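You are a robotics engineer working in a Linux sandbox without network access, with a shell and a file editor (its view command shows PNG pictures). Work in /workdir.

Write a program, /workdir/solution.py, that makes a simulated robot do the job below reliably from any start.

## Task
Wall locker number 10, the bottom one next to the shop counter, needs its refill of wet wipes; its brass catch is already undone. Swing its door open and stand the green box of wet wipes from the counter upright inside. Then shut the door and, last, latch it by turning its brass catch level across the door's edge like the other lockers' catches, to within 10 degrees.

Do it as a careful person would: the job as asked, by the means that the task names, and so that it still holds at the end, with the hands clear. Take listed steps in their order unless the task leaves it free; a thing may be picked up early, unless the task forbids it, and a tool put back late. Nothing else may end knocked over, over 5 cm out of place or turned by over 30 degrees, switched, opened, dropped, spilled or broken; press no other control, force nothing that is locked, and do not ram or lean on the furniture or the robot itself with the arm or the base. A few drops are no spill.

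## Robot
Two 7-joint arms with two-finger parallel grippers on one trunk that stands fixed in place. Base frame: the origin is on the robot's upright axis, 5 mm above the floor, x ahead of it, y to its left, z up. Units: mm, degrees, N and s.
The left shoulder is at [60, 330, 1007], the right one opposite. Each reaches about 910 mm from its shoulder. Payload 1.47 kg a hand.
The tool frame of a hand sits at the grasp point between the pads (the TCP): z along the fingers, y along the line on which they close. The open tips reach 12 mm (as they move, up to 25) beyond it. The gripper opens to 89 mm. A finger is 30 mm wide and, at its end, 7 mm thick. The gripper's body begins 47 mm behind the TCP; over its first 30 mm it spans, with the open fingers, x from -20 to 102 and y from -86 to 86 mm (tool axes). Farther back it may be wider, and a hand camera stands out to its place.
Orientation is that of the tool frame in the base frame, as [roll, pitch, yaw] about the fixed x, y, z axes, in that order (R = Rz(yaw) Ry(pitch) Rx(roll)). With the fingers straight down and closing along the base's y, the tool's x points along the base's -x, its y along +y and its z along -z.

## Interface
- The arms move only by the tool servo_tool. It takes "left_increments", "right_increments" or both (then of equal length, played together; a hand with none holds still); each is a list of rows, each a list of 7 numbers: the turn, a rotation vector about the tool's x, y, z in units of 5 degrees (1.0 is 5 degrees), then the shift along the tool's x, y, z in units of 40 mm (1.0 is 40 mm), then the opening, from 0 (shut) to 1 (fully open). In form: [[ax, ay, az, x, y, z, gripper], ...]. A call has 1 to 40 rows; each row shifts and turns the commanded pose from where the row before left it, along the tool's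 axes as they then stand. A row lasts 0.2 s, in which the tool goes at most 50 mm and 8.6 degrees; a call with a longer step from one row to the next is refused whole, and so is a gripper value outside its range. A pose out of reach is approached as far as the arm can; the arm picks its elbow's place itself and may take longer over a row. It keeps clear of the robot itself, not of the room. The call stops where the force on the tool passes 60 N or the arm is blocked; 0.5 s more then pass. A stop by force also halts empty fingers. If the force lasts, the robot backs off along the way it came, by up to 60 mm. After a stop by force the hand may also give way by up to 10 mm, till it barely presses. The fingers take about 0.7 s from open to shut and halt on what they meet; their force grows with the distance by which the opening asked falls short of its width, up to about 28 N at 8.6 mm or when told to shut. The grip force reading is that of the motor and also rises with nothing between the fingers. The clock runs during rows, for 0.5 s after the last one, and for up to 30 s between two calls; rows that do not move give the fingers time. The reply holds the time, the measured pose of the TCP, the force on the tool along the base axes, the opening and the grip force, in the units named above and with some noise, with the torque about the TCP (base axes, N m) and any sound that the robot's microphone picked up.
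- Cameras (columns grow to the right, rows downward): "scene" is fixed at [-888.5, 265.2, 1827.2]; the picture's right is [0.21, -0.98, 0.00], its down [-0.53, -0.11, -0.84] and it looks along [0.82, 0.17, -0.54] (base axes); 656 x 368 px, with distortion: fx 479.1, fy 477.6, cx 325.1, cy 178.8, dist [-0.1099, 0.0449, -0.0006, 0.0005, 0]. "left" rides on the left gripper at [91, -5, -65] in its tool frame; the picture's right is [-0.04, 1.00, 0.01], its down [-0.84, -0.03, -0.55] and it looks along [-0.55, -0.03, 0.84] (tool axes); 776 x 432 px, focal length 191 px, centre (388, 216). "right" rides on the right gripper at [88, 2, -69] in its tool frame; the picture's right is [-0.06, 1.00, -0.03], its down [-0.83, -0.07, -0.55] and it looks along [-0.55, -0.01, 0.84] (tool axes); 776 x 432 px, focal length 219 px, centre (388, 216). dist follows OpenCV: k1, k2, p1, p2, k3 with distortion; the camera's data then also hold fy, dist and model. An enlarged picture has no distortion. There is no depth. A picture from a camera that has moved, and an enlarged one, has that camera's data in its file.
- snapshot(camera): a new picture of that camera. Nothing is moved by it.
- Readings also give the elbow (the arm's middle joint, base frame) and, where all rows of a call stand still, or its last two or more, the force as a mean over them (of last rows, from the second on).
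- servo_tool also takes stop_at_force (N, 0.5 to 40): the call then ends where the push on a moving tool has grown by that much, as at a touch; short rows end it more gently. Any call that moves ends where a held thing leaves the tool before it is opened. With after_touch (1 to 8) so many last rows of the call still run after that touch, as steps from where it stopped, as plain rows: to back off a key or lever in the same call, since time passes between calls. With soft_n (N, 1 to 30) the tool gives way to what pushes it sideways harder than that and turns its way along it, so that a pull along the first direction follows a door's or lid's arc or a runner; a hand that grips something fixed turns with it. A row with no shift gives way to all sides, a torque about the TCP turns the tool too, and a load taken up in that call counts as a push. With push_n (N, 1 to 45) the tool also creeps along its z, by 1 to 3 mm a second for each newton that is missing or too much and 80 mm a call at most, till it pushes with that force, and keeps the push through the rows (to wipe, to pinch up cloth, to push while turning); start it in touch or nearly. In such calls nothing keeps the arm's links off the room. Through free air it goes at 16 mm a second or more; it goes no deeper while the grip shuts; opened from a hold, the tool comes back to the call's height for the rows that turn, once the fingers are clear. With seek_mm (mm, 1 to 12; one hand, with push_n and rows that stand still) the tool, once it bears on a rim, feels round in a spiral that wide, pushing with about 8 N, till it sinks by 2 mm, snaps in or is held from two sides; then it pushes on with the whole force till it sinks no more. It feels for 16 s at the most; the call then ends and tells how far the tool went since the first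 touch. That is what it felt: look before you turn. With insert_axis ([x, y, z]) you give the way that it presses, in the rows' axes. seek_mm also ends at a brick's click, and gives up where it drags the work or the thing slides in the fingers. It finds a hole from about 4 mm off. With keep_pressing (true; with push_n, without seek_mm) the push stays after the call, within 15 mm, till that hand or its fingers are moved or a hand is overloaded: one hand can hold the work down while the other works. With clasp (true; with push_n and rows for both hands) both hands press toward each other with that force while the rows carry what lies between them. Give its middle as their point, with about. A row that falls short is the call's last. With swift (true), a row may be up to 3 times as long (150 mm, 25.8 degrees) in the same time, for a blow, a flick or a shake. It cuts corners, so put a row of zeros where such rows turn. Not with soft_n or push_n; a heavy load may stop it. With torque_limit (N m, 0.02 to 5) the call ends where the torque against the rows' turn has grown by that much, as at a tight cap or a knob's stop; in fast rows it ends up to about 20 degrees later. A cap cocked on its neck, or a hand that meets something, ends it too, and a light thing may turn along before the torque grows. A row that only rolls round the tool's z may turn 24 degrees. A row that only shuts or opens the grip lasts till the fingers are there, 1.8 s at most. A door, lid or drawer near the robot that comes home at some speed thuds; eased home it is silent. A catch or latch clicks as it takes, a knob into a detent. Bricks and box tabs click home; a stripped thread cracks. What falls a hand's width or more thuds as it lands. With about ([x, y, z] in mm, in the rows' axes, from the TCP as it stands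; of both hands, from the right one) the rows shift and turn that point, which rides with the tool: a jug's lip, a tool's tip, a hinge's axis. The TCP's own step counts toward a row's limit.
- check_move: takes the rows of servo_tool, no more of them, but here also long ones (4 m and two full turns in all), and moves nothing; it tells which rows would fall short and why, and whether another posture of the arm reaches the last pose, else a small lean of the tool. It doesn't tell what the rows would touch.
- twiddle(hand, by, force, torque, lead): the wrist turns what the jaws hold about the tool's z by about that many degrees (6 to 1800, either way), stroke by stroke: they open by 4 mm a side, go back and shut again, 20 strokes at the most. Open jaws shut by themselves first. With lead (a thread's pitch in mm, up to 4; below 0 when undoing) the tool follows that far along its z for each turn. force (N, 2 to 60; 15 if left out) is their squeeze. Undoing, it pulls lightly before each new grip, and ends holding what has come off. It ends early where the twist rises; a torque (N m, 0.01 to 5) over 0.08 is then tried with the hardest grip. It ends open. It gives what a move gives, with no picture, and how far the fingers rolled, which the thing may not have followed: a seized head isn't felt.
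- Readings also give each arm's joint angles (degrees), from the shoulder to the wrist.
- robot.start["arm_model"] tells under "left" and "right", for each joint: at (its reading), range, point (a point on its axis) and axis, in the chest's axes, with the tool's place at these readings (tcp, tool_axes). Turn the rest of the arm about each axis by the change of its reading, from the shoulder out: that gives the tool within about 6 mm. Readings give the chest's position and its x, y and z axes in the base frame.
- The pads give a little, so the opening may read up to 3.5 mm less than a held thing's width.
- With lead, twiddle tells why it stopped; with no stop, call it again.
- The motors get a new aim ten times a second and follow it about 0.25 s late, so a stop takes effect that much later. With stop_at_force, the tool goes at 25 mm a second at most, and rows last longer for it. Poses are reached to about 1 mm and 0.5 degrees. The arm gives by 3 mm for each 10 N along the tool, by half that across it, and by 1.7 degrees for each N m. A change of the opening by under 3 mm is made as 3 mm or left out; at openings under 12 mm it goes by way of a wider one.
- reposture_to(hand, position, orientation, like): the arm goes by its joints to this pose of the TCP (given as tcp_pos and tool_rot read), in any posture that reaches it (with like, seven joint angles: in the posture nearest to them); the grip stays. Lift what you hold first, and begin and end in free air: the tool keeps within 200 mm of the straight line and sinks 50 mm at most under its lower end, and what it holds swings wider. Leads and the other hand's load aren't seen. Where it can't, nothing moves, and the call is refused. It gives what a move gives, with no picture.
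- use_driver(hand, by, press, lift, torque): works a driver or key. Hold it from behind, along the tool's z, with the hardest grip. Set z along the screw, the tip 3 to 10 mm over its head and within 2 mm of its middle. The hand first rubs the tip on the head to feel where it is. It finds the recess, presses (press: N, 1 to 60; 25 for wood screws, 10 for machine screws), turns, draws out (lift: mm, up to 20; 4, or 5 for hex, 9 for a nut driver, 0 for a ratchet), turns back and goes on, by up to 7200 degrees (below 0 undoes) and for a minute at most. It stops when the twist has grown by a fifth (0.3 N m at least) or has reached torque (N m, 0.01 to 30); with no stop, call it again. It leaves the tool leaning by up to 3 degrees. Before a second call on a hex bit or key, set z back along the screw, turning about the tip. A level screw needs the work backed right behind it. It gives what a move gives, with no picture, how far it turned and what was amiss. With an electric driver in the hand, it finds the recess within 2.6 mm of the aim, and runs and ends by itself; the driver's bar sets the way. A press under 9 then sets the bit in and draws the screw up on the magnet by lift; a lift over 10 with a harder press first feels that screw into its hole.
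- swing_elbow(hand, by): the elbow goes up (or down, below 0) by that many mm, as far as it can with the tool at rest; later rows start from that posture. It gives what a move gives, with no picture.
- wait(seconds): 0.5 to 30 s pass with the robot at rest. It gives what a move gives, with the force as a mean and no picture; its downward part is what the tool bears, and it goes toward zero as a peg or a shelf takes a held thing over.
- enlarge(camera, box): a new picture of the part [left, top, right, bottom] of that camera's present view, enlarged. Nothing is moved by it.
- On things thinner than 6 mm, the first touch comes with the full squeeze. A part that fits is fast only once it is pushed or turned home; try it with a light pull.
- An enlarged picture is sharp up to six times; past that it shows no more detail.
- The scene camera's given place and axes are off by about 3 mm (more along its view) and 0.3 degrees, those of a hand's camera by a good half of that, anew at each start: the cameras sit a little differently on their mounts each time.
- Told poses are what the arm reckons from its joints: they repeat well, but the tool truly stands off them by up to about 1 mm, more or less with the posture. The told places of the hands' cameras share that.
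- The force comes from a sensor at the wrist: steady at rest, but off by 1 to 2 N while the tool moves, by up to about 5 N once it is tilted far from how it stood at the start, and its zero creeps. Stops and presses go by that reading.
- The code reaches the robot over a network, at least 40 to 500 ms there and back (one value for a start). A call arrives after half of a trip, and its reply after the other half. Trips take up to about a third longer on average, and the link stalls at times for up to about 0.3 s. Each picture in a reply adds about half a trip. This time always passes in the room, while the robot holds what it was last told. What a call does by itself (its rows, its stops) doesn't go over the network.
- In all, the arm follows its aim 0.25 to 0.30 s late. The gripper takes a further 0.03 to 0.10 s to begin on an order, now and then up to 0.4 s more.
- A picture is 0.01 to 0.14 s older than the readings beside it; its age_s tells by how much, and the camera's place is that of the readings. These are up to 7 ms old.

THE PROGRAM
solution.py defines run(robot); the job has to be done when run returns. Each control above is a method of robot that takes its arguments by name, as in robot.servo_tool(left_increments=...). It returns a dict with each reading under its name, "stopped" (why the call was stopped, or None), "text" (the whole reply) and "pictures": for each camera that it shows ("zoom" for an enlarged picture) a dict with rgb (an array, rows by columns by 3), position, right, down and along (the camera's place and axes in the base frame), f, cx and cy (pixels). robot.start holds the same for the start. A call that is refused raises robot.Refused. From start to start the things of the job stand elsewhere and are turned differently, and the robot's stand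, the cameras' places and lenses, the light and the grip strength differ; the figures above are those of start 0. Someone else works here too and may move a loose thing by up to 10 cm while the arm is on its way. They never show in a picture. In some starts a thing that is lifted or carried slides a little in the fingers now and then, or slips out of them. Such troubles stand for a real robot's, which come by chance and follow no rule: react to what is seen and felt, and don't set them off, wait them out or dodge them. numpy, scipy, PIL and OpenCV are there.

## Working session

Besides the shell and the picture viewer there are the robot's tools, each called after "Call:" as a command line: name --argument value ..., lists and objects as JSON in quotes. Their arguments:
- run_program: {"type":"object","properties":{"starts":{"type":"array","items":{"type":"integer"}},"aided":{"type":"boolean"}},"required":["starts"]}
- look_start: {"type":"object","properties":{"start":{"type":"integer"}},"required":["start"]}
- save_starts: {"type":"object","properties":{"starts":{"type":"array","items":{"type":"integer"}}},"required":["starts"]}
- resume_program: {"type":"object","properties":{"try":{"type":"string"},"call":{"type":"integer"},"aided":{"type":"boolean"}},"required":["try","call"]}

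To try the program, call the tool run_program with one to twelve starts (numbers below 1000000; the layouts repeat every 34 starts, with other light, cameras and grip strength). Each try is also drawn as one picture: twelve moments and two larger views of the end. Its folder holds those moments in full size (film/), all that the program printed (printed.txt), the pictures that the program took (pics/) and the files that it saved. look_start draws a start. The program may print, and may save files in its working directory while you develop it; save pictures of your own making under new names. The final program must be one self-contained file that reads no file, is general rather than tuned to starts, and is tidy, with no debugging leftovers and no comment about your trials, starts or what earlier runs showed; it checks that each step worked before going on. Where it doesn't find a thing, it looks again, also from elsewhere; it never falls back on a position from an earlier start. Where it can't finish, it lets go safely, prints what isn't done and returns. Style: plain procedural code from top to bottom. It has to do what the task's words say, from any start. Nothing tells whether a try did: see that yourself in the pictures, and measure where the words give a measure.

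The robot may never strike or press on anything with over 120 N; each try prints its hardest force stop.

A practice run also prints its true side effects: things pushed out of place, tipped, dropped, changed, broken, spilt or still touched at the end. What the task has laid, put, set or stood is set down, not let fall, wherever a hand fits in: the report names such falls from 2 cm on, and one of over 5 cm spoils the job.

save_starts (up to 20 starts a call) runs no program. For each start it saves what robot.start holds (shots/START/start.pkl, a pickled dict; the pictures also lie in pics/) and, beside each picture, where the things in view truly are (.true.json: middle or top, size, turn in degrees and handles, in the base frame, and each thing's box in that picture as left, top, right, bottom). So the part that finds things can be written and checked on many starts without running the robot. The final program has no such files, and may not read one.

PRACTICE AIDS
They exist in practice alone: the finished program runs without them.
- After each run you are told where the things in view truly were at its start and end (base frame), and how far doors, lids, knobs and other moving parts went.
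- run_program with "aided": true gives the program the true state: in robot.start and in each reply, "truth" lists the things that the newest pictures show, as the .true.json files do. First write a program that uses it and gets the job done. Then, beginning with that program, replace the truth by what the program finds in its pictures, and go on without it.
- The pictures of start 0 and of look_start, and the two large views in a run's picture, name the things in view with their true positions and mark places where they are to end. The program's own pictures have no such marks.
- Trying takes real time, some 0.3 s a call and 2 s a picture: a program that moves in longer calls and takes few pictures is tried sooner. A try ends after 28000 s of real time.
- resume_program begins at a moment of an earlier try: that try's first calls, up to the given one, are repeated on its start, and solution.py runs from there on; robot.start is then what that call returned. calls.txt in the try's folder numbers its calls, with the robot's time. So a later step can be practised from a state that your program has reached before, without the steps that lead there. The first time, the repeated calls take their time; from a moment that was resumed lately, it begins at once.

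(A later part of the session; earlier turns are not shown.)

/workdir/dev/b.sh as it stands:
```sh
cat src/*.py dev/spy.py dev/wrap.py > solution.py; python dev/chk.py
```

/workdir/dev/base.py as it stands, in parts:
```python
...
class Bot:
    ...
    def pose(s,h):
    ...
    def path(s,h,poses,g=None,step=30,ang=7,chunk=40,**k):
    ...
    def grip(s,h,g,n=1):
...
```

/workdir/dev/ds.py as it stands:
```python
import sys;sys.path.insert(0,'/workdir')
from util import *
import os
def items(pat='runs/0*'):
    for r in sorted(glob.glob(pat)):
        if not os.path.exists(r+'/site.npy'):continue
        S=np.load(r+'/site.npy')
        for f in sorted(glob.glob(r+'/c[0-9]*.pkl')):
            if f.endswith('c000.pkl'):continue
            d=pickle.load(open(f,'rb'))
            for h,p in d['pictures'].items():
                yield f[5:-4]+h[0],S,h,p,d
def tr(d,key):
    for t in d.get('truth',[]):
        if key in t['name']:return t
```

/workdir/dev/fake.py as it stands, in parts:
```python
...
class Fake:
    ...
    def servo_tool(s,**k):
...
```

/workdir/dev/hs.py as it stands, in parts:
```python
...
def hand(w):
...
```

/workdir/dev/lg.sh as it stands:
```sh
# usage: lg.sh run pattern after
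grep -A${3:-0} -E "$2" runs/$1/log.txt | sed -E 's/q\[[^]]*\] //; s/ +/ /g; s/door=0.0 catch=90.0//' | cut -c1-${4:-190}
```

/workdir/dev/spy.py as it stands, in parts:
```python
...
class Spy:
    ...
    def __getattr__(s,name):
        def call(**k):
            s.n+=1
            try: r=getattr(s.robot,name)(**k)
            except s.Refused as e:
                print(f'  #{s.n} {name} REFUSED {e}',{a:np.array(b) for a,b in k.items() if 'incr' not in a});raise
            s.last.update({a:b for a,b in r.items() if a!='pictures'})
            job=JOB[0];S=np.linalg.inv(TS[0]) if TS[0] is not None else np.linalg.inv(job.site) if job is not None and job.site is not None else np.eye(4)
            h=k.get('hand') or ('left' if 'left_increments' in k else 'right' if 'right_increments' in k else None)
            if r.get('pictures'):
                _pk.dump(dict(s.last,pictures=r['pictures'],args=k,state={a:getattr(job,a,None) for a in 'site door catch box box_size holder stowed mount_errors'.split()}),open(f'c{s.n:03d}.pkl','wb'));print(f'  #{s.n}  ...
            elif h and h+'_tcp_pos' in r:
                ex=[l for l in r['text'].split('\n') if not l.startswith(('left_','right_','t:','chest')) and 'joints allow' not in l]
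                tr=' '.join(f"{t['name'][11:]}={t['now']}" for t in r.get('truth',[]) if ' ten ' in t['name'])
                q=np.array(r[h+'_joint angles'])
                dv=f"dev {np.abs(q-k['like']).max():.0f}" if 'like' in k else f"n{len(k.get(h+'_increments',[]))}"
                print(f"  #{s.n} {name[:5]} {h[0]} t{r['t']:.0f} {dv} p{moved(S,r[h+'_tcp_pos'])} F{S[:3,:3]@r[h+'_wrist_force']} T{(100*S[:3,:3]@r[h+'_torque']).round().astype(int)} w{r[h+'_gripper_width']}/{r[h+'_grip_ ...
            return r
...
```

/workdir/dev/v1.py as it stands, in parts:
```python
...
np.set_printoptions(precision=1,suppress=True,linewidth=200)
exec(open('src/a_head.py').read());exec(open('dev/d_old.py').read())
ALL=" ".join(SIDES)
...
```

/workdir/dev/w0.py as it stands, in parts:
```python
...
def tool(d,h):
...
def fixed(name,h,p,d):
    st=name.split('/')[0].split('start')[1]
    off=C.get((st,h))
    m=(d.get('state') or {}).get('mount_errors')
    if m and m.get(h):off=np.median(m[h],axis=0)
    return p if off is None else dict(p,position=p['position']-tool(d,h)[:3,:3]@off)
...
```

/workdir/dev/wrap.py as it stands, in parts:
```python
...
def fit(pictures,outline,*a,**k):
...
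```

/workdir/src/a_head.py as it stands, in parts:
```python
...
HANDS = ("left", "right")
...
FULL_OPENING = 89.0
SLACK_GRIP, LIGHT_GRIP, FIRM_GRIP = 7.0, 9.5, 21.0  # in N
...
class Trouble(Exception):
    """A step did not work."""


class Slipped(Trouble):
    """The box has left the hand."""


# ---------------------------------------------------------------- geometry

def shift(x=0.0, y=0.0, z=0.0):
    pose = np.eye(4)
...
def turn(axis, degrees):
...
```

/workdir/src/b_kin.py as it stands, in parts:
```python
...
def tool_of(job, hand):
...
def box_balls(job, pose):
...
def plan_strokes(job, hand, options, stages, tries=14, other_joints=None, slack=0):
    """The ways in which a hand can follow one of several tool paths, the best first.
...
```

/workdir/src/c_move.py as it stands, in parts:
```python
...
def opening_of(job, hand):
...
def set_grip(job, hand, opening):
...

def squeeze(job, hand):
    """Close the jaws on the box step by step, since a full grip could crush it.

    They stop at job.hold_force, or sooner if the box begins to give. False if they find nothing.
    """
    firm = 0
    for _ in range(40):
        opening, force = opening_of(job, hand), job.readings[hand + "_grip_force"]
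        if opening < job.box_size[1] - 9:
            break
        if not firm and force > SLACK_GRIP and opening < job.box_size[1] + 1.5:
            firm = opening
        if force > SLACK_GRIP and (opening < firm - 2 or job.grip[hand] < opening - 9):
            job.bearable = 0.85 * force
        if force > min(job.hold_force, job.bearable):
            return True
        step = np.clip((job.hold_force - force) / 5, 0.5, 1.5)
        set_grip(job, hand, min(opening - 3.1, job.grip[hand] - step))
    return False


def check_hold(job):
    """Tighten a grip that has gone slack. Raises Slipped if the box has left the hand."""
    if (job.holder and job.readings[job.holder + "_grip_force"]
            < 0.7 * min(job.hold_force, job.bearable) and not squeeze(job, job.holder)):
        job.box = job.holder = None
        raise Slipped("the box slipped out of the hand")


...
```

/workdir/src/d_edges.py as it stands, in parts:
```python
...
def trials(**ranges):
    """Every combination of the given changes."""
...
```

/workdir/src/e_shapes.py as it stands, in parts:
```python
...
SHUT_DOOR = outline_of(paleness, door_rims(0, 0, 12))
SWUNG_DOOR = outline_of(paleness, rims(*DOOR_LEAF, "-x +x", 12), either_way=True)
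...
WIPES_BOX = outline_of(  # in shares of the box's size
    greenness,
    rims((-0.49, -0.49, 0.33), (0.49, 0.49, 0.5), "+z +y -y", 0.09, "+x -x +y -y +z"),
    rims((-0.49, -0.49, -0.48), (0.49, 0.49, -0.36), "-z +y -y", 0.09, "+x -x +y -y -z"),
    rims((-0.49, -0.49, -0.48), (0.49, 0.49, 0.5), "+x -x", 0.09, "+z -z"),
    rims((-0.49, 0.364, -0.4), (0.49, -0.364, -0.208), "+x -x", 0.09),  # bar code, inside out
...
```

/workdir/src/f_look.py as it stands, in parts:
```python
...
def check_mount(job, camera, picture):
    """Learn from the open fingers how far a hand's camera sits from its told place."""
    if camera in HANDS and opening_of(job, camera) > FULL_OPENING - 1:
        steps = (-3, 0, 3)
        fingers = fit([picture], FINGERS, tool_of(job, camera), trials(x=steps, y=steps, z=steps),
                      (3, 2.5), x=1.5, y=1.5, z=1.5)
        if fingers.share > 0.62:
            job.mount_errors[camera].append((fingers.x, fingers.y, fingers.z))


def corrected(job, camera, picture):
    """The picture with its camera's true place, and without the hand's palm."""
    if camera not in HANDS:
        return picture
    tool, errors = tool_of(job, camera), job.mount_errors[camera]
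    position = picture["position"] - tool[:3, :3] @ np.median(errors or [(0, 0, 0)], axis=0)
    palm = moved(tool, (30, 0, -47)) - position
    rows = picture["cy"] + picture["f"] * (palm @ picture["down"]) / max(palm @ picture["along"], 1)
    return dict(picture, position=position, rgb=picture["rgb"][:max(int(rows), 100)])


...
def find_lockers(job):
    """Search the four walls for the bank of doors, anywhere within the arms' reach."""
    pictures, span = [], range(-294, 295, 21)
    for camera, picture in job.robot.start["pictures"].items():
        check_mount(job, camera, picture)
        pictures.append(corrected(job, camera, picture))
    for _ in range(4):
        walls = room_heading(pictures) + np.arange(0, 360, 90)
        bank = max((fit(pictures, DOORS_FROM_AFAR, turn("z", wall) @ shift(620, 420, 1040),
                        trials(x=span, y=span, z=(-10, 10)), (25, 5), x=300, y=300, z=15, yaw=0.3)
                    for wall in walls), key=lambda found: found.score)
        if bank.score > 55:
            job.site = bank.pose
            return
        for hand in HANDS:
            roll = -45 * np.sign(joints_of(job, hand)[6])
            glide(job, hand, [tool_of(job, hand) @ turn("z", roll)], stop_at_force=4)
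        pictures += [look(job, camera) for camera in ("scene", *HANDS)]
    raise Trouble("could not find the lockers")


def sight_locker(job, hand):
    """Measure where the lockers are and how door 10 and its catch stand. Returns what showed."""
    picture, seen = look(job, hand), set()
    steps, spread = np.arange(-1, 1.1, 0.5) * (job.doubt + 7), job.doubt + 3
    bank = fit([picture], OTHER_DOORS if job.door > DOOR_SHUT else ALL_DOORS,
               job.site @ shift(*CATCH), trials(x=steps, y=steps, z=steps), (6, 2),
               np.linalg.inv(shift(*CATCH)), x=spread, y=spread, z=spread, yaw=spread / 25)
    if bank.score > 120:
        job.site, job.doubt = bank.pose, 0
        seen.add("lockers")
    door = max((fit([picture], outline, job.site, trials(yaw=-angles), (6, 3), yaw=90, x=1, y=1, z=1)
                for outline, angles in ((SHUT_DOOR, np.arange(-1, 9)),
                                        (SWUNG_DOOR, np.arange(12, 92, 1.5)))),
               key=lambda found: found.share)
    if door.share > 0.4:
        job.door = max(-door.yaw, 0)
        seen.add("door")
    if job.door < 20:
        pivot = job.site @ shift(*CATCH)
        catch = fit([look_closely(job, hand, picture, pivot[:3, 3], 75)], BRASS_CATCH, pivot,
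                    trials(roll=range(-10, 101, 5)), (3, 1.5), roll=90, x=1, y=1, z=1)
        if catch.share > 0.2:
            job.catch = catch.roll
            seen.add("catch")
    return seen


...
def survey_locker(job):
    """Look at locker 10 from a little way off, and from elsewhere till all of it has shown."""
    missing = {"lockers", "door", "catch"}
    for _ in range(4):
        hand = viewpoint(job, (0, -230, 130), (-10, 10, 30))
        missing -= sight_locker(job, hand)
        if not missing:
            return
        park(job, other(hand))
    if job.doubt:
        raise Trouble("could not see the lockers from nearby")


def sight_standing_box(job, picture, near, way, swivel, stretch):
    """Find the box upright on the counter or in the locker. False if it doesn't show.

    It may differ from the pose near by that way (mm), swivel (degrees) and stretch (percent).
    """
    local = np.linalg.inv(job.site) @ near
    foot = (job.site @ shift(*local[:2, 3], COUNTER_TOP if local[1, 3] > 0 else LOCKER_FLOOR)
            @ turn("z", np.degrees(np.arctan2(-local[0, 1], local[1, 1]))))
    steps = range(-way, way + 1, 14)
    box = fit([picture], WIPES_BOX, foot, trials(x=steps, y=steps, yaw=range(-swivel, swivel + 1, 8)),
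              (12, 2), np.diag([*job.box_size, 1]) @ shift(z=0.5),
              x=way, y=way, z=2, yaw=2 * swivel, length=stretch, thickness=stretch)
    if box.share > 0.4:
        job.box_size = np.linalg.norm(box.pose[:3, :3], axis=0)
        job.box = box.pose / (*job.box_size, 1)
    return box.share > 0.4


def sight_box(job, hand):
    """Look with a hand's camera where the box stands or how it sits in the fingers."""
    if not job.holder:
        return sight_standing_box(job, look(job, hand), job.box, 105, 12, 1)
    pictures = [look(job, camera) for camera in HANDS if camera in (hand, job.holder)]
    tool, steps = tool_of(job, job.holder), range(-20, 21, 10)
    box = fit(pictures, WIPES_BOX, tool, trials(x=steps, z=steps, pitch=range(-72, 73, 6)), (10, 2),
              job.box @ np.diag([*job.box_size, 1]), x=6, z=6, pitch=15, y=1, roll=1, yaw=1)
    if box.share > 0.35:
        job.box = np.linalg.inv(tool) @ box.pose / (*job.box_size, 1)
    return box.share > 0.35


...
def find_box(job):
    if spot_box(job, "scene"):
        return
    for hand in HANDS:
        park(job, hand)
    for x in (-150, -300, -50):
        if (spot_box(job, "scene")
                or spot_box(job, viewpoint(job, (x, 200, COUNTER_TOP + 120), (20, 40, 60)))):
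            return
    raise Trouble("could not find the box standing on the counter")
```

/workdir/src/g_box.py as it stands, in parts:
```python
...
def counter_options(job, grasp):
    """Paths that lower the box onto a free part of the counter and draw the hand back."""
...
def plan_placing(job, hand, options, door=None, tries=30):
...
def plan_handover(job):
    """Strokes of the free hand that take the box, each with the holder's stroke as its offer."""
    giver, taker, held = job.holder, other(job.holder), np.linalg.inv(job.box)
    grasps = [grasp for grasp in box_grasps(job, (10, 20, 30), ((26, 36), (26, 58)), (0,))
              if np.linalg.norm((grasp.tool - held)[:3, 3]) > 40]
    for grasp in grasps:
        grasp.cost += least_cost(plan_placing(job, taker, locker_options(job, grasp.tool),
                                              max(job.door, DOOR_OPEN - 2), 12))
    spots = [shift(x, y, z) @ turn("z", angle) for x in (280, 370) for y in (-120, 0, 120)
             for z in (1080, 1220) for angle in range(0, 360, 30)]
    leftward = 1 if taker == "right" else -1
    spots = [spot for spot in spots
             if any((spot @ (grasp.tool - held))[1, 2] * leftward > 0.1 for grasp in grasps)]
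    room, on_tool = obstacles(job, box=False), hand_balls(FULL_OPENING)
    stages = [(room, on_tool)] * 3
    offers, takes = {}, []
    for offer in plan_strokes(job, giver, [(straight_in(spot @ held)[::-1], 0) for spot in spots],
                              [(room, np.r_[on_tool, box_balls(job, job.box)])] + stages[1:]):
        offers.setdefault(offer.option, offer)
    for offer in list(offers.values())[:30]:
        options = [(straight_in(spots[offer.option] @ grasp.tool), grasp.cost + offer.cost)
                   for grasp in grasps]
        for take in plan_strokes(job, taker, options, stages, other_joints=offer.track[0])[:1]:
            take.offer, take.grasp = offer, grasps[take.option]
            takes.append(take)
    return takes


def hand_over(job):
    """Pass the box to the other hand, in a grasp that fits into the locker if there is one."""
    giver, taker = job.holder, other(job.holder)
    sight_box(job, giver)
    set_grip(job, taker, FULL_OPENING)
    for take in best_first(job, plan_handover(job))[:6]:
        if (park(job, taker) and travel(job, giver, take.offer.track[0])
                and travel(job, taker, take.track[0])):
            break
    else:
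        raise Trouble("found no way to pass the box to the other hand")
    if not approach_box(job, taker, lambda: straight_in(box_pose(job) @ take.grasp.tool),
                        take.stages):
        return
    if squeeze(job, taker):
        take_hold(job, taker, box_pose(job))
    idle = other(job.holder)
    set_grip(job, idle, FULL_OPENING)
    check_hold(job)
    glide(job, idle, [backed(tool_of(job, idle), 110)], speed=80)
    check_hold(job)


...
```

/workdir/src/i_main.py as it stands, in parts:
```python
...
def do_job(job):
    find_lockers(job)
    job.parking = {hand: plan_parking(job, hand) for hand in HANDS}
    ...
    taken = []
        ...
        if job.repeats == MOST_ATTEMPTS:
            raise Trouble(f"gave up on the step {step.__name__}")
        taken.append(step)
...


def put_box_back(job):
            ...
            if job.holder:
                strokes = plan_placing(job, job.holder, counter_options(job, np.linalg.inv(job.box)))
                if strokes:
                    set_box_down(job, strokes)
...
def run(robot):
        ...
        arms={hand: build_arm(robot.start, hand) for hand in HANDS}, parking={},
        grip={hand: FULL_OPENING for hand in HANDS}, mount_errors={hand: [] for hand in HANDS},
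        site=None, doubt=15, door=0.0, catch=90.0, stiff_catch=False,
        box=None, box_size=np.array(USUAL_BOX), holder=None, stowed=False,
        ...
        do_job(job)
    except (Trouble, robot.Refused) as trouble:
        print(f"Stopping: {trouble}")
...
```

```bash
cd /workdir && sh dev/lg.sh 020_start103 "> swing_door 84" 22 | grep servo | cut -c1-130; cat > solution.py <<'E'
import numpy as np
def run(robot):
    h='left' if abs(robot.start['left_gripper_width']-50)<3 else 'right' if 'left_gripper_width' in robot.start else 'right'
    def g(w,n=2,dz=0):
        r=robot.servo_tool(**{h+'_increments':[[0,0,0,0,0,dz*(-1)**k/40,w/89] for k in range(n)]});return f"{r[h+'_gripper_width']}/{r[h+'_grip_force']:.0f}"
    print('shut',g(0))
    for name,k in (('still',dict()),('one',dict(n=1)),('moving',dict(n=4,dz=.3))):
        out=[]
        for w in np.arange(23,16.9,-.5):
            g(w+8);g(w+3.1);out.append(f'{w}:{g(w,**k)}')
        print(name,*out)
E
sed -i "s/    h='left' if .*/    h='left' if abs(robot.start.get('left_gripper_width',0)-50)<3 else 'right'/" solution.py
```

```text
 #68 servo l t92 n2 p[-247.4 -207.9 202.6] F[ 0. -0.4 -0.2] T[ 3 1 -2] w49.6/0.0 
```

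```bash
cd /workdir && sh dev/lg.sh 020_start103 "> swing_door 84" 36 | grep servo | cut -c1-130; sed -i "s/    h='left' if .*/    h='left'/" solution.py
```

```text
 #68 servo l t92 n2 p[-247.4 -207.9 202.6] F[ 0. -0.4 -0.2] T[ 3 1 -2] w49.6/0.0 
 #80 servo l t110 n5 p[ -30.2 -213.5 51.5] F[-0. -2. 1.7] T[22 14 4] w49.6/0.1 
 #81 servo l t113 n2 p[ -30.2 -213.7 50.2] F[-0. -1.8 0.5] T[ 16 -16 9] w22.1/28.1 
 #82 servo l t119 n29 p[-214.5 -29.2 50.3] F[ 8.6 -0.1 -0.6] T[-17 13 -32] w22.1/28.3 door=74.1 catch=90.0
 #83 servo l t122 n10 p[-216.1 9.8 50.1] F[14.1 -1.2 -0.8] T[ 7 -5 -12] w22.1/28.0 door=84.4 catch=90.0
 #84 servo l t124 n2 p[-216.8 9.3 49.2] F[ 0.4 -1.5 -0.6] T[-13 5 -30] w50.1/0.1 door=84.4 catch=90.0
 #85 servo l t126 n5 p[-185.6 44.4 49.3] F[ 0.6 -1.9 -0.7] T[-13 6 -34] w50.1/0.1 door=84.4 catch=90.0
```

Call:
resume_program --try "020_start103" --call 80

```text
start 103: the program ran to its end; ended at 277 s after 118 calls; force stops 0; side effects: wet wipes box tipped; wet wipes box is still touched; lockers door is still touched; picture: runs/021_start103/film.png
truly, at the start (base frame, mm): locker ten door middle [624.0, 244.0, 1139.0], turned to 0.0 degrees (shut 0.0, open 88.0); wet wipes box middle [382.0, 593.0, 935.0], turned -108.0 degrees; locker ten catch middle [605.0, 101.0, 1167.0], turned to 90.0 degrees (shut 0.0, open 90.0); locker eight door middle [615.0, -45.0, 1379.0], turned to 0.0 degrees (shut 0.0, open 88.0); locker seven catch middle [606.0, 110.0, 1398.0], turned to -0.0 degrees (shut 0.0, open 90.0); locker eleven door middle [615.0, -45.0, 1139.0], turned to 0.0 degrees (shut 0.0, open 88.0); locker eleven catch middle [596.0, -180.0, 1158.0], turned to -0.0 degrees (shut 0.0, open 90.0); locker eight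 catch middle [596.0, -180.0, 1398.0], turned to -0.0 degrees (shut 0.0, open 90.0); locker seven door middle [624.0, 244.0, 1379.0], turned to 0.0 degrees (shut 0.0, open 88.0)
truly, at the end (base frame, mm): locker ten door middle [624.0, 244.0, 1139.0], turned to -0.0 degrees (shut 0.0, open 88.0); wet wipes box middle [244.0, -443.0, 1265.0], turned -81.0 degrees; locker ten catch middle [605.0, 101.0, 1167.0], turned to 90.0 degrees (shut 0.0, open 90.0); coconut cologne bottle middle [231.0, -638.0, 1277.0], turned -179.0 degrees; coconut cologne bottle middle [163.0, -637.0, 1277.0], turned -165.0 degrees; locker eleven door middle [615.0, -45.0, 1139.0], turned to 0.0 degrees (shut 0.0, open 88.0); strawberry cologne bottle middle [367.0, -642.0, 1277.0], turned -169.0 degrees; coconut cologne bottle middle [96.0, -636.0, 1277.0], turned -170.0 degrees; coconut cologne bottle middle [230.0, -708.0, 1277.0], turned 165.0 degrees; coconut cologne bottle middle [161.0, -705.0, 1277.0], turned -163.0 degrees; strawberry cologne bottle middle [437.0, -644.0, 1277.0], turned -175.0 degrees; strawberry cologne bottle middle [365.0, -714.0, 1277.0], turned 175.0 degrees; coconut cologne bottle middle [96.0, -704.0, 1277.0], turned 162.0 degrees; locker seven door middle [624.0, 244.0, 1379.0], turned to 0.0 degrees (shut 0.0, open 88.0); locker seven catch middle [606.0, 110.0, 1398.0], turned to -0.0 degrees (shut 0.0, open 90.0); talc cologne bottle middle [505.0, -647.0, 1277.0], turned -166.0 degrees
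truly, parts that move: locker ten door turns from 0 (shut) to 88 (open) degrees: 0 at the start, 0 to 0 on the way, -0 at the end; locker ten catch turns from 0 (shut) to 90 (open) degrees: 90 at the start, 90 to 90 on the way, 90 at the end; locker eight door turns from 0 (shut) to 88 (open) degrees: 0 at the start, 0 to 0 on the way, 0 at the end; locker seven catch turns from 0 (shut) to 90 (open) degrees: -0 at the start, -0 to -0 on the way, -0 at the end; locker eleven door turns from 0 (shut) to 88 (open) degrees: 0 at the start, 0 to 0 on the way, 0 at the end; locker eleven catch turns from 0 (shut) to 90 (open) degrees: -0 at the start, -0 to -0 on the way, -0 at the end; locker eight catch turns from 0 (shut) to 90 (open) degrees: -0 at the start, -0 to -0 on the way, -0 at the end; locker seven door turns from 0 (shut) to 88 (open) degrees: 0 at the start, 0 to 0 on the way, 0 at the end
shut 22.1/28
still 23.0:23.2/0 22.5:22.4/0 22.0:22.1/2 21.5:21.6/2 21.0:22.1/3 20.5:22.1/19 20.0:22.1/18 19.5:22.1/19 19.0:22.1/18 18.5:22.1/18 18.0:22.1/16 17.5:22.1/19 17.0:22.1/19
one 23.0:23.5/1 22.5:23.2/1 22.0:22.7/1 21.5:22.1/1 21.0:22.1/1 20.5:22.1/19 20.0:22.1/19 19.5:22.1/19 19.0:22.1/18 18.5:22.1/18 18.0:22.1/18 17.5:22.1/19 17.0:22.1/19
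moving 23.0:23.5/0 22.5:22.7/0 22.0:22.1/1 21.5:22.4/1 21.0:22.1/2 20.5:22.1/18 20.0:22.1/18 19.5:22.1/19 19.0:22.1/18 18.5:22.1/16 18.0:22.1/18 17.5:22.1/18 17.0:22.1/18
```

```bash
cd /workdir && sh dev/lg.sh 020_start103 "> grip_sq" 3 | cut -c1-130; cat > solution.py <<'E'
import numpy as np
def run(robot):
    h='left'
    def g(w,n=2,dz=0):
        r=robot.servo_tool(**{h+'_increments':[[0,0,0,0,0,dz*(-1)**k/40,(w[k] if np.ndim(w) else w)/89] for k in range(n)]});return f"{r[h+'_gripper_width']}/{r[h+'_grip_force']:.0f}"
    out=[]
    for w in np.arange(61,65.1,.5):
        g(w+8);a=g(w+3.1);out.append(f'{w}:{a}>{g(w)}>{g(w)}')
    print('step',*out);out=[]
    for w in (65,64,63,62,61,60):
        g(74);out.append(f'{w}:{g(w)}>{g(w)}')
    print('jump',*out);out=[]
    for w in (64,63,62,61,60):
        g(70);out.append(f'{w}:{g(np.linspace(70,w,20),20)}>{g(w)}')
    print('ramp',*out);out=[]
    g(89)
E
```

```text
> grip_squarely left 0
 #17 servo l t25 n2 p[-258.7 168.7 -52.8] F[-0. 0.4 0.3] T[-5 0 0] w86.0/0.1 
 #18 servo l t26 n2 p[-258.6 168.7 -52.8] F[0.2 0.3 0.3] T[-3 4 1] w82.9/0.0 
 #19 servo l t28 n2 p[-258.6 168.7 -52.8] F[-0. 0.2 0.3] T[-2 1 1] w80.1/0.0 
```

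Call:
resume_program --try "020_start103" --call 17

```text
start 103: the program ran to its end; ended at 125 s after 70 calls; force stops 0; side effects: the hand isn't clear of wet wipes box; picture: runs/022_start103/film.png
truly, at the start (base frame, mm): locker ten door middle [624.0, 244.0, 1139.0], turned to 0.0 degrees (shut 0.0, open 88.0); wet wipes box middle [382.0, 593.0, 935.0], turned -108.0 degrees; locker ten catch middle [605.0, 101.0, 1167.0], turned to 90.0 degrees (shut 0.0, open 90.0); locker eight door middle [615.0, -45.0, 1379.0], turned to 0.0 degrees (shut 0.0, open 88.0); locker seven catch middle [606.0, 110.0, 1398.0], turned to -0.0 degrees (shut 0.0, open 90.0); locker eleven door middle [615.0, -45.0, 1139.0], turned to 0.0 degrees (shut 0.0, open 88.0); locker eleven catch middle [596.0, -180.0, 1158.0], turned to -0.0 degrees (shut 0.0, open 90.0); locker eight catch middle [596.0, -180.0, 1398.0], turned to -0.0 degrees (shut 0.0, open 90.0); locker seven door middle [624.0, 244.0, 1379.0], turned to 0.0 degrees (shut 0.0, open 88.0)
truly, at the end (base frame, mm): locker ten door middle [624.0, 244.0, 1139.0], turned to 0.0 degrees (shut 0.0, open 88.0); wet wipes box middle [382.0, 593.0, 935.0], turned -108.0 degrees; locker ten catch middle [605.0, 101.0, 1167.0], turned to 90.0 degrees (shut 0.0, open 90.0); card reader enter key middle [271.0, 617.0, 897.0], slid to -0.0 (shut 0.0, open 2.0); card reader five key middle [268.0, 653.0, 903.0], slid to -0.0 (shut 0.0, open 2.0); card reader cancel key middle [241.0, 629.0, 897.0], slid to -0.0 (shut 0.0, open 2.0); card reader middle [283.0, 691.0, 899.0], turned -22.0 degrees; locker seven catch middle [606.0, 110.0, 1398.0], turned to -0.0 degrees (shut 0.0, open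 90.0); locker seven door middle [624.0, 244.0, 1379.0], turned to 0.0 degrees (shut 0.0, open 88.0); locker eleven door middle [615.0, -45.0, 1139.0], turned to 0.0 degrees (shut 0.0, open 88.0); locker eight door middle [615.0, -45.0, 1379.0], turned to 0.0 degrees (shut 0.0, open 88.0); visit card middle [126.0, 659.0, 873.0], turned 29.0 degrees; ticket button middle [300.0, 865.0, 977.0], slid to -0.0 (shut 0.0, open 4.0); till one key middle [583.0, 801.0, 1033.0], slid to -0.0 (shut 0.0, open 2.0); till five key middle [608.0, 823.0, 1041.0], slid to -0.0 (shut 0.0, open 2.0); till cash drawer middle [609.0, 825.0, 909.0], slid to 0.0 (shut 0.0, open 300.0)
truly, parts that move: locker ten door turns from 0 (shut) to 88 (open) degrees: 0 at the start, 0 to 0 on the way, 0 at the end; locker ten catch turns from 0 (shut) to 90 (open) degrees: 90 at the start, 90 to 90 on the way, 90 at the end; locker eight door turns from 0 (shut) to 88 (open) degrees: 0 at the start, 0 to 0 on the way, 0 at the end; locker seven catch turns from 0 (shut) to 90 (open) degrees: -0 at the start, -0 to -0 on the way, -0 at the end; locker eleven door turns from 0 (shut) to 88 (open) degrees: 0 at the start, 0 to 0 on the way, 0 at the end; locker eleven catch turns from 0 (shut) to 90 (open) degrees: -0 at the start, -0 to -0 on the way, -0 at the end; locker eight catch turns from 0 (shut) to 90 (open) degrees: -0 at the start, -0 to -0 on the way, -0 at the end; locker seven door turns from 0 (shut) to 88 (open) degrees: 0 at the start, 0 to 0 on the way, 0 at the end
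step 61.0:65.2/4>64.7/12>64.7/12 61.5:65.2/2>64.7/12>64.7/12 62.0:65.5/0>64.7/9>64.7/9 62.5:65.5/0>64.7/8>64.7/8 63.0:65.5/0>65.2/6>65.2/7 63.5:66.9/0>65.2/6>65.2/6 64.0:66.9/0>65.2/3>65.2/4 64.5:68.0/0>65.2/3>65.2/2 65.0:68.0/0>65.2/0>65.2/1
jump 65:65.2/0>65.2/0 64:65.2/4>65.2/4 63:65.2/5>65.2/5 62:64.7/8>64.7/8 61:64.7/11>64.7/11 60:64.4/14>64.4/13
ramp 64:65.2/3>65.2/2 63:65.2/5>65.2/5 62:64.7/8>64.7/8 61:64.7/13>64.7/14 60:64.4/16>64.4/16
```

```bash
cd /workdir && export OMP_NUM_THREADS=1 OPENBLAS_NUM_THREADS=1 && cat > dev/x8.py <<'E'
from w0 import *
R=collections.defaultdict(list)
for name,S,h,p,d in items():
    B=tr(d,'wipes');st=d.get('state') or {}
    if h not in HANDS or not B or st.get('holder')!=h or B['tilt']>1:continue
    p=fixed(name,h,p,d)
    f=fit([p],WIPES_BOX,shift(*B['centre'])@turn('z',B['yaw']),trials(thickness=(-8,-4,0)),(4,2),np.diag([*B['size'],1]),y=2,yaw=1,roll=1,thickness=10)
    R[name.split('/')[0],h,B['size'][1]].append(f"{d[h+'_gripper_width']}/{d[h+'_grip_force']:.0f}:{B['size'][1]*(1+f.thickness/100):.1f}")
for k,v in R.items():print(k,*v[:5])
E
python dev/x8.py
```

```text
('015_start5', 'right', 75.0) 73.2/10:73.8
('015_start8', 'right', 67.0) 61.6/8:61.6
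('018_start10', 'right', 66.0) 64.4/13:64.5 63.7/13:63.2
('018_start10', 'left', 66.0) 64.4/14:63.6
('018_start12', 'right', 69.0) 68.0/22:69.1
('018_start6', 'right', 69.0) 66.1/11:68.1 64.4/8:65.3
('018_start9', 'right', 68.0) 69.7/9:67.4
('020_start103', 'left', 65.0) 64.7/10:64.9 64.7/9:65.8 64.7/9:65.7
('020_start103', 'right', 65.0) 65.2/10:65.4 65.2/9:65.0
('020_start106', 'left', 69.0) 64.8/10:66.5 64.8/11:66.4 64.8/10:66.6
```

```bash
cd /workdir && export OMP_NUM_THREADS=1 OPENBLAS_NUM_THREADS=1 && cat > dev/ed.py <<'E'
def sub(f,*pairs):
    s=open(f).read()
    for a,b in zip(pairs[::2],pairs[1::2]):
        assert s.count(a)==1,(f,a,s.count(a))
        s=s.replace(a,b)
    open(f,'w').write(s)
E
python - <<'E'
import sys;sys.path.insert(0,'dev')
from ed import sub
sub('src/a_head.py','''class Slipped(Trouble):
    """The box has left the hand."""
''','''class Slipped(Trouble):
    """The box has left the hand."""


class Stuck(Exception):
    """The job can't be finished."""
''','"""A step did not work."""','"""A step did not work, but may do so at another attempt."""')
sub('src/f_look.py','Trouble("could not find the lockers")','Stuck("could not find the lockers")',
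'Trouble("could not see','Stuck("could not see','Trouble("could not find the box','Stuck("could not find the box',
'''        if fingers.share > 0.62:
            job.mount_errors[camera].append((fingers.x, fingers.y, fingers.z))
''','''        if fingers.share > job.mounts[camera].share:
            job.mounts[camera] = fingers
''','''    tool, errors = tool_of(job, camera), job.mount_errors[camera]
    position = picture["position"] - tool[:3, :3] @ np.median(errors or [(0, 0, 0)], axis=0)
''','''    tool, mount = tool_of(job, camera), job.mounts[camera]
    position = picture["position"] - tool[:3, :3] @ (mount.x, mount.y, mount.z)
''','''    door = max((fit([picture], outline, job.site, trials(yaw=-angles), (6, 3), yaw=90, x=1, y=1, z=1)
                for outline, angles in ((SHUT_DOOR, np.arange(-1, 9)),
                                        (SWUNG_DOOR, np.arange(12, 92, 1.5)))),
               key=lambda found: found.share)
    if door.share > 0.4:
        job.door = max(-door.yaw, 0)
        seen.add("door")
''','''    for outline, widest in ((SHUT_DOOR, 9), (SWUNG_DOOR, 92)):
        door = fit([picture], outline, job.site, trials(yaw=range(-widest, 2)), (6, 3),
                   yaw=90, x=1, y=1, z=1)
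        if door.share > 0.5:
            job.door = max(-door.yaw, 0)
            seen.add("door")
            break
''','catch.share > 0.2','catch.share > 0.3',
'''    box = fit([picture], WIPES_BOX, foot, trials(x=steps, y=steps, yaw=range(-swivel, swivel + 1, 8)),
              (12, 2), np.diag([*job.box_size, 1]) @ shift(z=0.5),
              x=way, y=way, z=2, yaw=2 * swivel, length=stretch, thickness=stretch)
    if box.share > 0.4:
        job.box_size = np.linalg.norm(box.pose[:3, :3], axis=0)
        job.box = box.pose / (*job.box_size, 1)
    return box.share > 0.4
''','''    return accept_box(job, fit(
        [picture], WIPES_BOX, foot, trials(x=steps, y=steps, yaw=range(-swivel, swivel + 1, 8)),
        (12, 2), np.diag([*job.box_size, 1]) @ shift(z=0.5),
        x=way, y=way, z=2, yaw=2 * swivel, length=stretch, thickness=stretch))
''','''    tool, steps = tool_of(job, job.holder), range(-20, 21, 10)
    box = fit(pictures, WIPES_BOX, tool, trials(x=steps, z=steps, pitch=range(-72, 73, 6)), (10, 2),
              job.box @ np.diag([*job.box_size, 1]), x=6, z=6, pitch=15, y=1, roll=1, yaw=1)
    if box.share > 0.35:
        job.box = np.linalg.inv(tool) @ box.pose / (*job.box_size, 1)
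    return box.share > 0.35
''','''    steps = range(-20, 21, 10)
    return accept_box(job, fit(
        pictures, WIPES_BOX, tool_of(job, job.holder),
        trials(x=steps, z=steps, pitch=range(-72, 73, 6)), (10, 2),
        job.box @ np.diag([*job.box_size, 1]),
        x=4, y=1, z=4, roll=1, pitch=15, yaw=1, thickness=1.5))
''','''def sight_standing_box(''','''def accept_box(job, found):
    """Take over the box's fitted size and pose. False if too little of its outline showed."""
    if found.share < 0.4:
        return False
    job.box_size = np.linalg.norm(found.pose[:3, :3], axis=0)
    job.box = found.pose / (*job.box_size, 1)
    if job.holder:
        job.box = np.linalg.inv(tool_of(job, job.holder)) @ job.box
    return True


def sight_standing_box(''')
sub('src/c_move.py','''    firm = 0
    for _ in range(40):
        opening, force = opening_of(job, hand), job.readings[hand + "_grip_force"]
        if opening < job.box_size[1] - 9:
            break
        if not firm and force > SLACK_GRIP and opening < job.box_size[1] + 1.5:
            firm = opening
''','''    thickness, firm = job.box_size[1], 0
    for _ in range(40):
        opening, force = opening_of(job, hand), lasting_grip(job, hand)
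        if opening < thickness - 9:
            break
        if not firm and force > SLACK_GRIP and opening < thickness + 1.5:
            firm = opening
''','''            return True
        step = np.clip((job.hold_force - force) / 5, 0.5, 1.5)
        set_grip(job, hand, min(opening - 3.1, job.grip[hand] - step))
''','''            job.box_size[1] = min(thickness, opening + 0.7)
            return True
        aim = min(opening - 3.1, job.grip[hand] - np.clip((job.hold_force - force) / 5, 0.5, 1.5))
        if force < 1 and aim < thickness + 0.5:  # jaws that barely touch may snap in hard
            aim = min(aim, thickness - 3.5)
        set_grip(job, hand, aim)
''','''def squeeze(job, hand):''','''def lasting_grip(job, hand):
    """The grip force, as far as the opening asked keeps it up."""
    return min(job.readings[hand + "_grip_force"], 4.5 * (opening_of(job, hand) - job.grip[hand]))


def squeeze(job, hand):''','''    if (job.holder and job.readings[job.holder + "_grip_force"]
            < 0.7 * min(job.hold_force, job.bearable) and not squeeze(job, job.holder)):''','''    if (job.holder and lasting_grip(job, job.holder) < 0.7 * min(job.hold_force, job.bearable)
            and not squeeze(job, job.holder)):''')
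sub('src/g_box.py','''    stages = [(room, on_tool)] * 3
''','''    closing = np.r_[on_tool, on_tool + (0, 0, 18, 0)]  # fingers reach farther as they close
''','''[(room, np.r_[on_tool, box_balls(job, job.box)])] + stages[1:]):''','''[(room, np.r_[on_tool, box_balls(job, job.box)])]
                              + [(room, on_tool)] * 2):''','''        for take in plan_strokes(job, taker, options, stages, other_joints=offer.track[0])[:1]:''','''        for take in plan_strokes(job, taker, options, [(room, closing)] * 3,
                                 other_joints=offer.track[0])[:1]:''','''    if squeeze(job, taker):''','''    if squeeze(job, taker) and opening_of(job, taker) < opening_of(job, giver) + 4:''')
sub('src/i_main.py','raise Trouble(f"gave up','raise Stuck(f"gave up','except (Trouble, robot.Refused)','except (Stuck, Trouble, robot.Refused)',
'''grip={hand: FULL_OPENING for hand in HANDS}, mount_errors={hand: [] for hand in HANDS},''','''grip={hand: FULL_OPENING for hand in HANDS},
        mounts={hand: SimpleNamespace(x=0, y=0, z=0, share=0.5) for hand in HANDS},''',
'''                strokes = plan_placing(job, job.holder, counter_options(job, np.linalg.inv(job.box)))
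''','''                options = counter_options(job, np.linalg.inv(job.box))
                strokes = plan_placing(job, job.holder, options)
''')
sub('dev/spy.py','mount_errors','mounts')
sub('dev/w0.py',".get('mount_errors')",".get('mounts')","if m and m.get(h):off=np.median(m[h],axis=0)","if m and h in m:off=np.array([m[h].x,m[h].y,m[h].z])")
E
sh dev/b.sh
```

```text
undefined y top
undefined place top
unused []
long [] lines 1472
fields []
```

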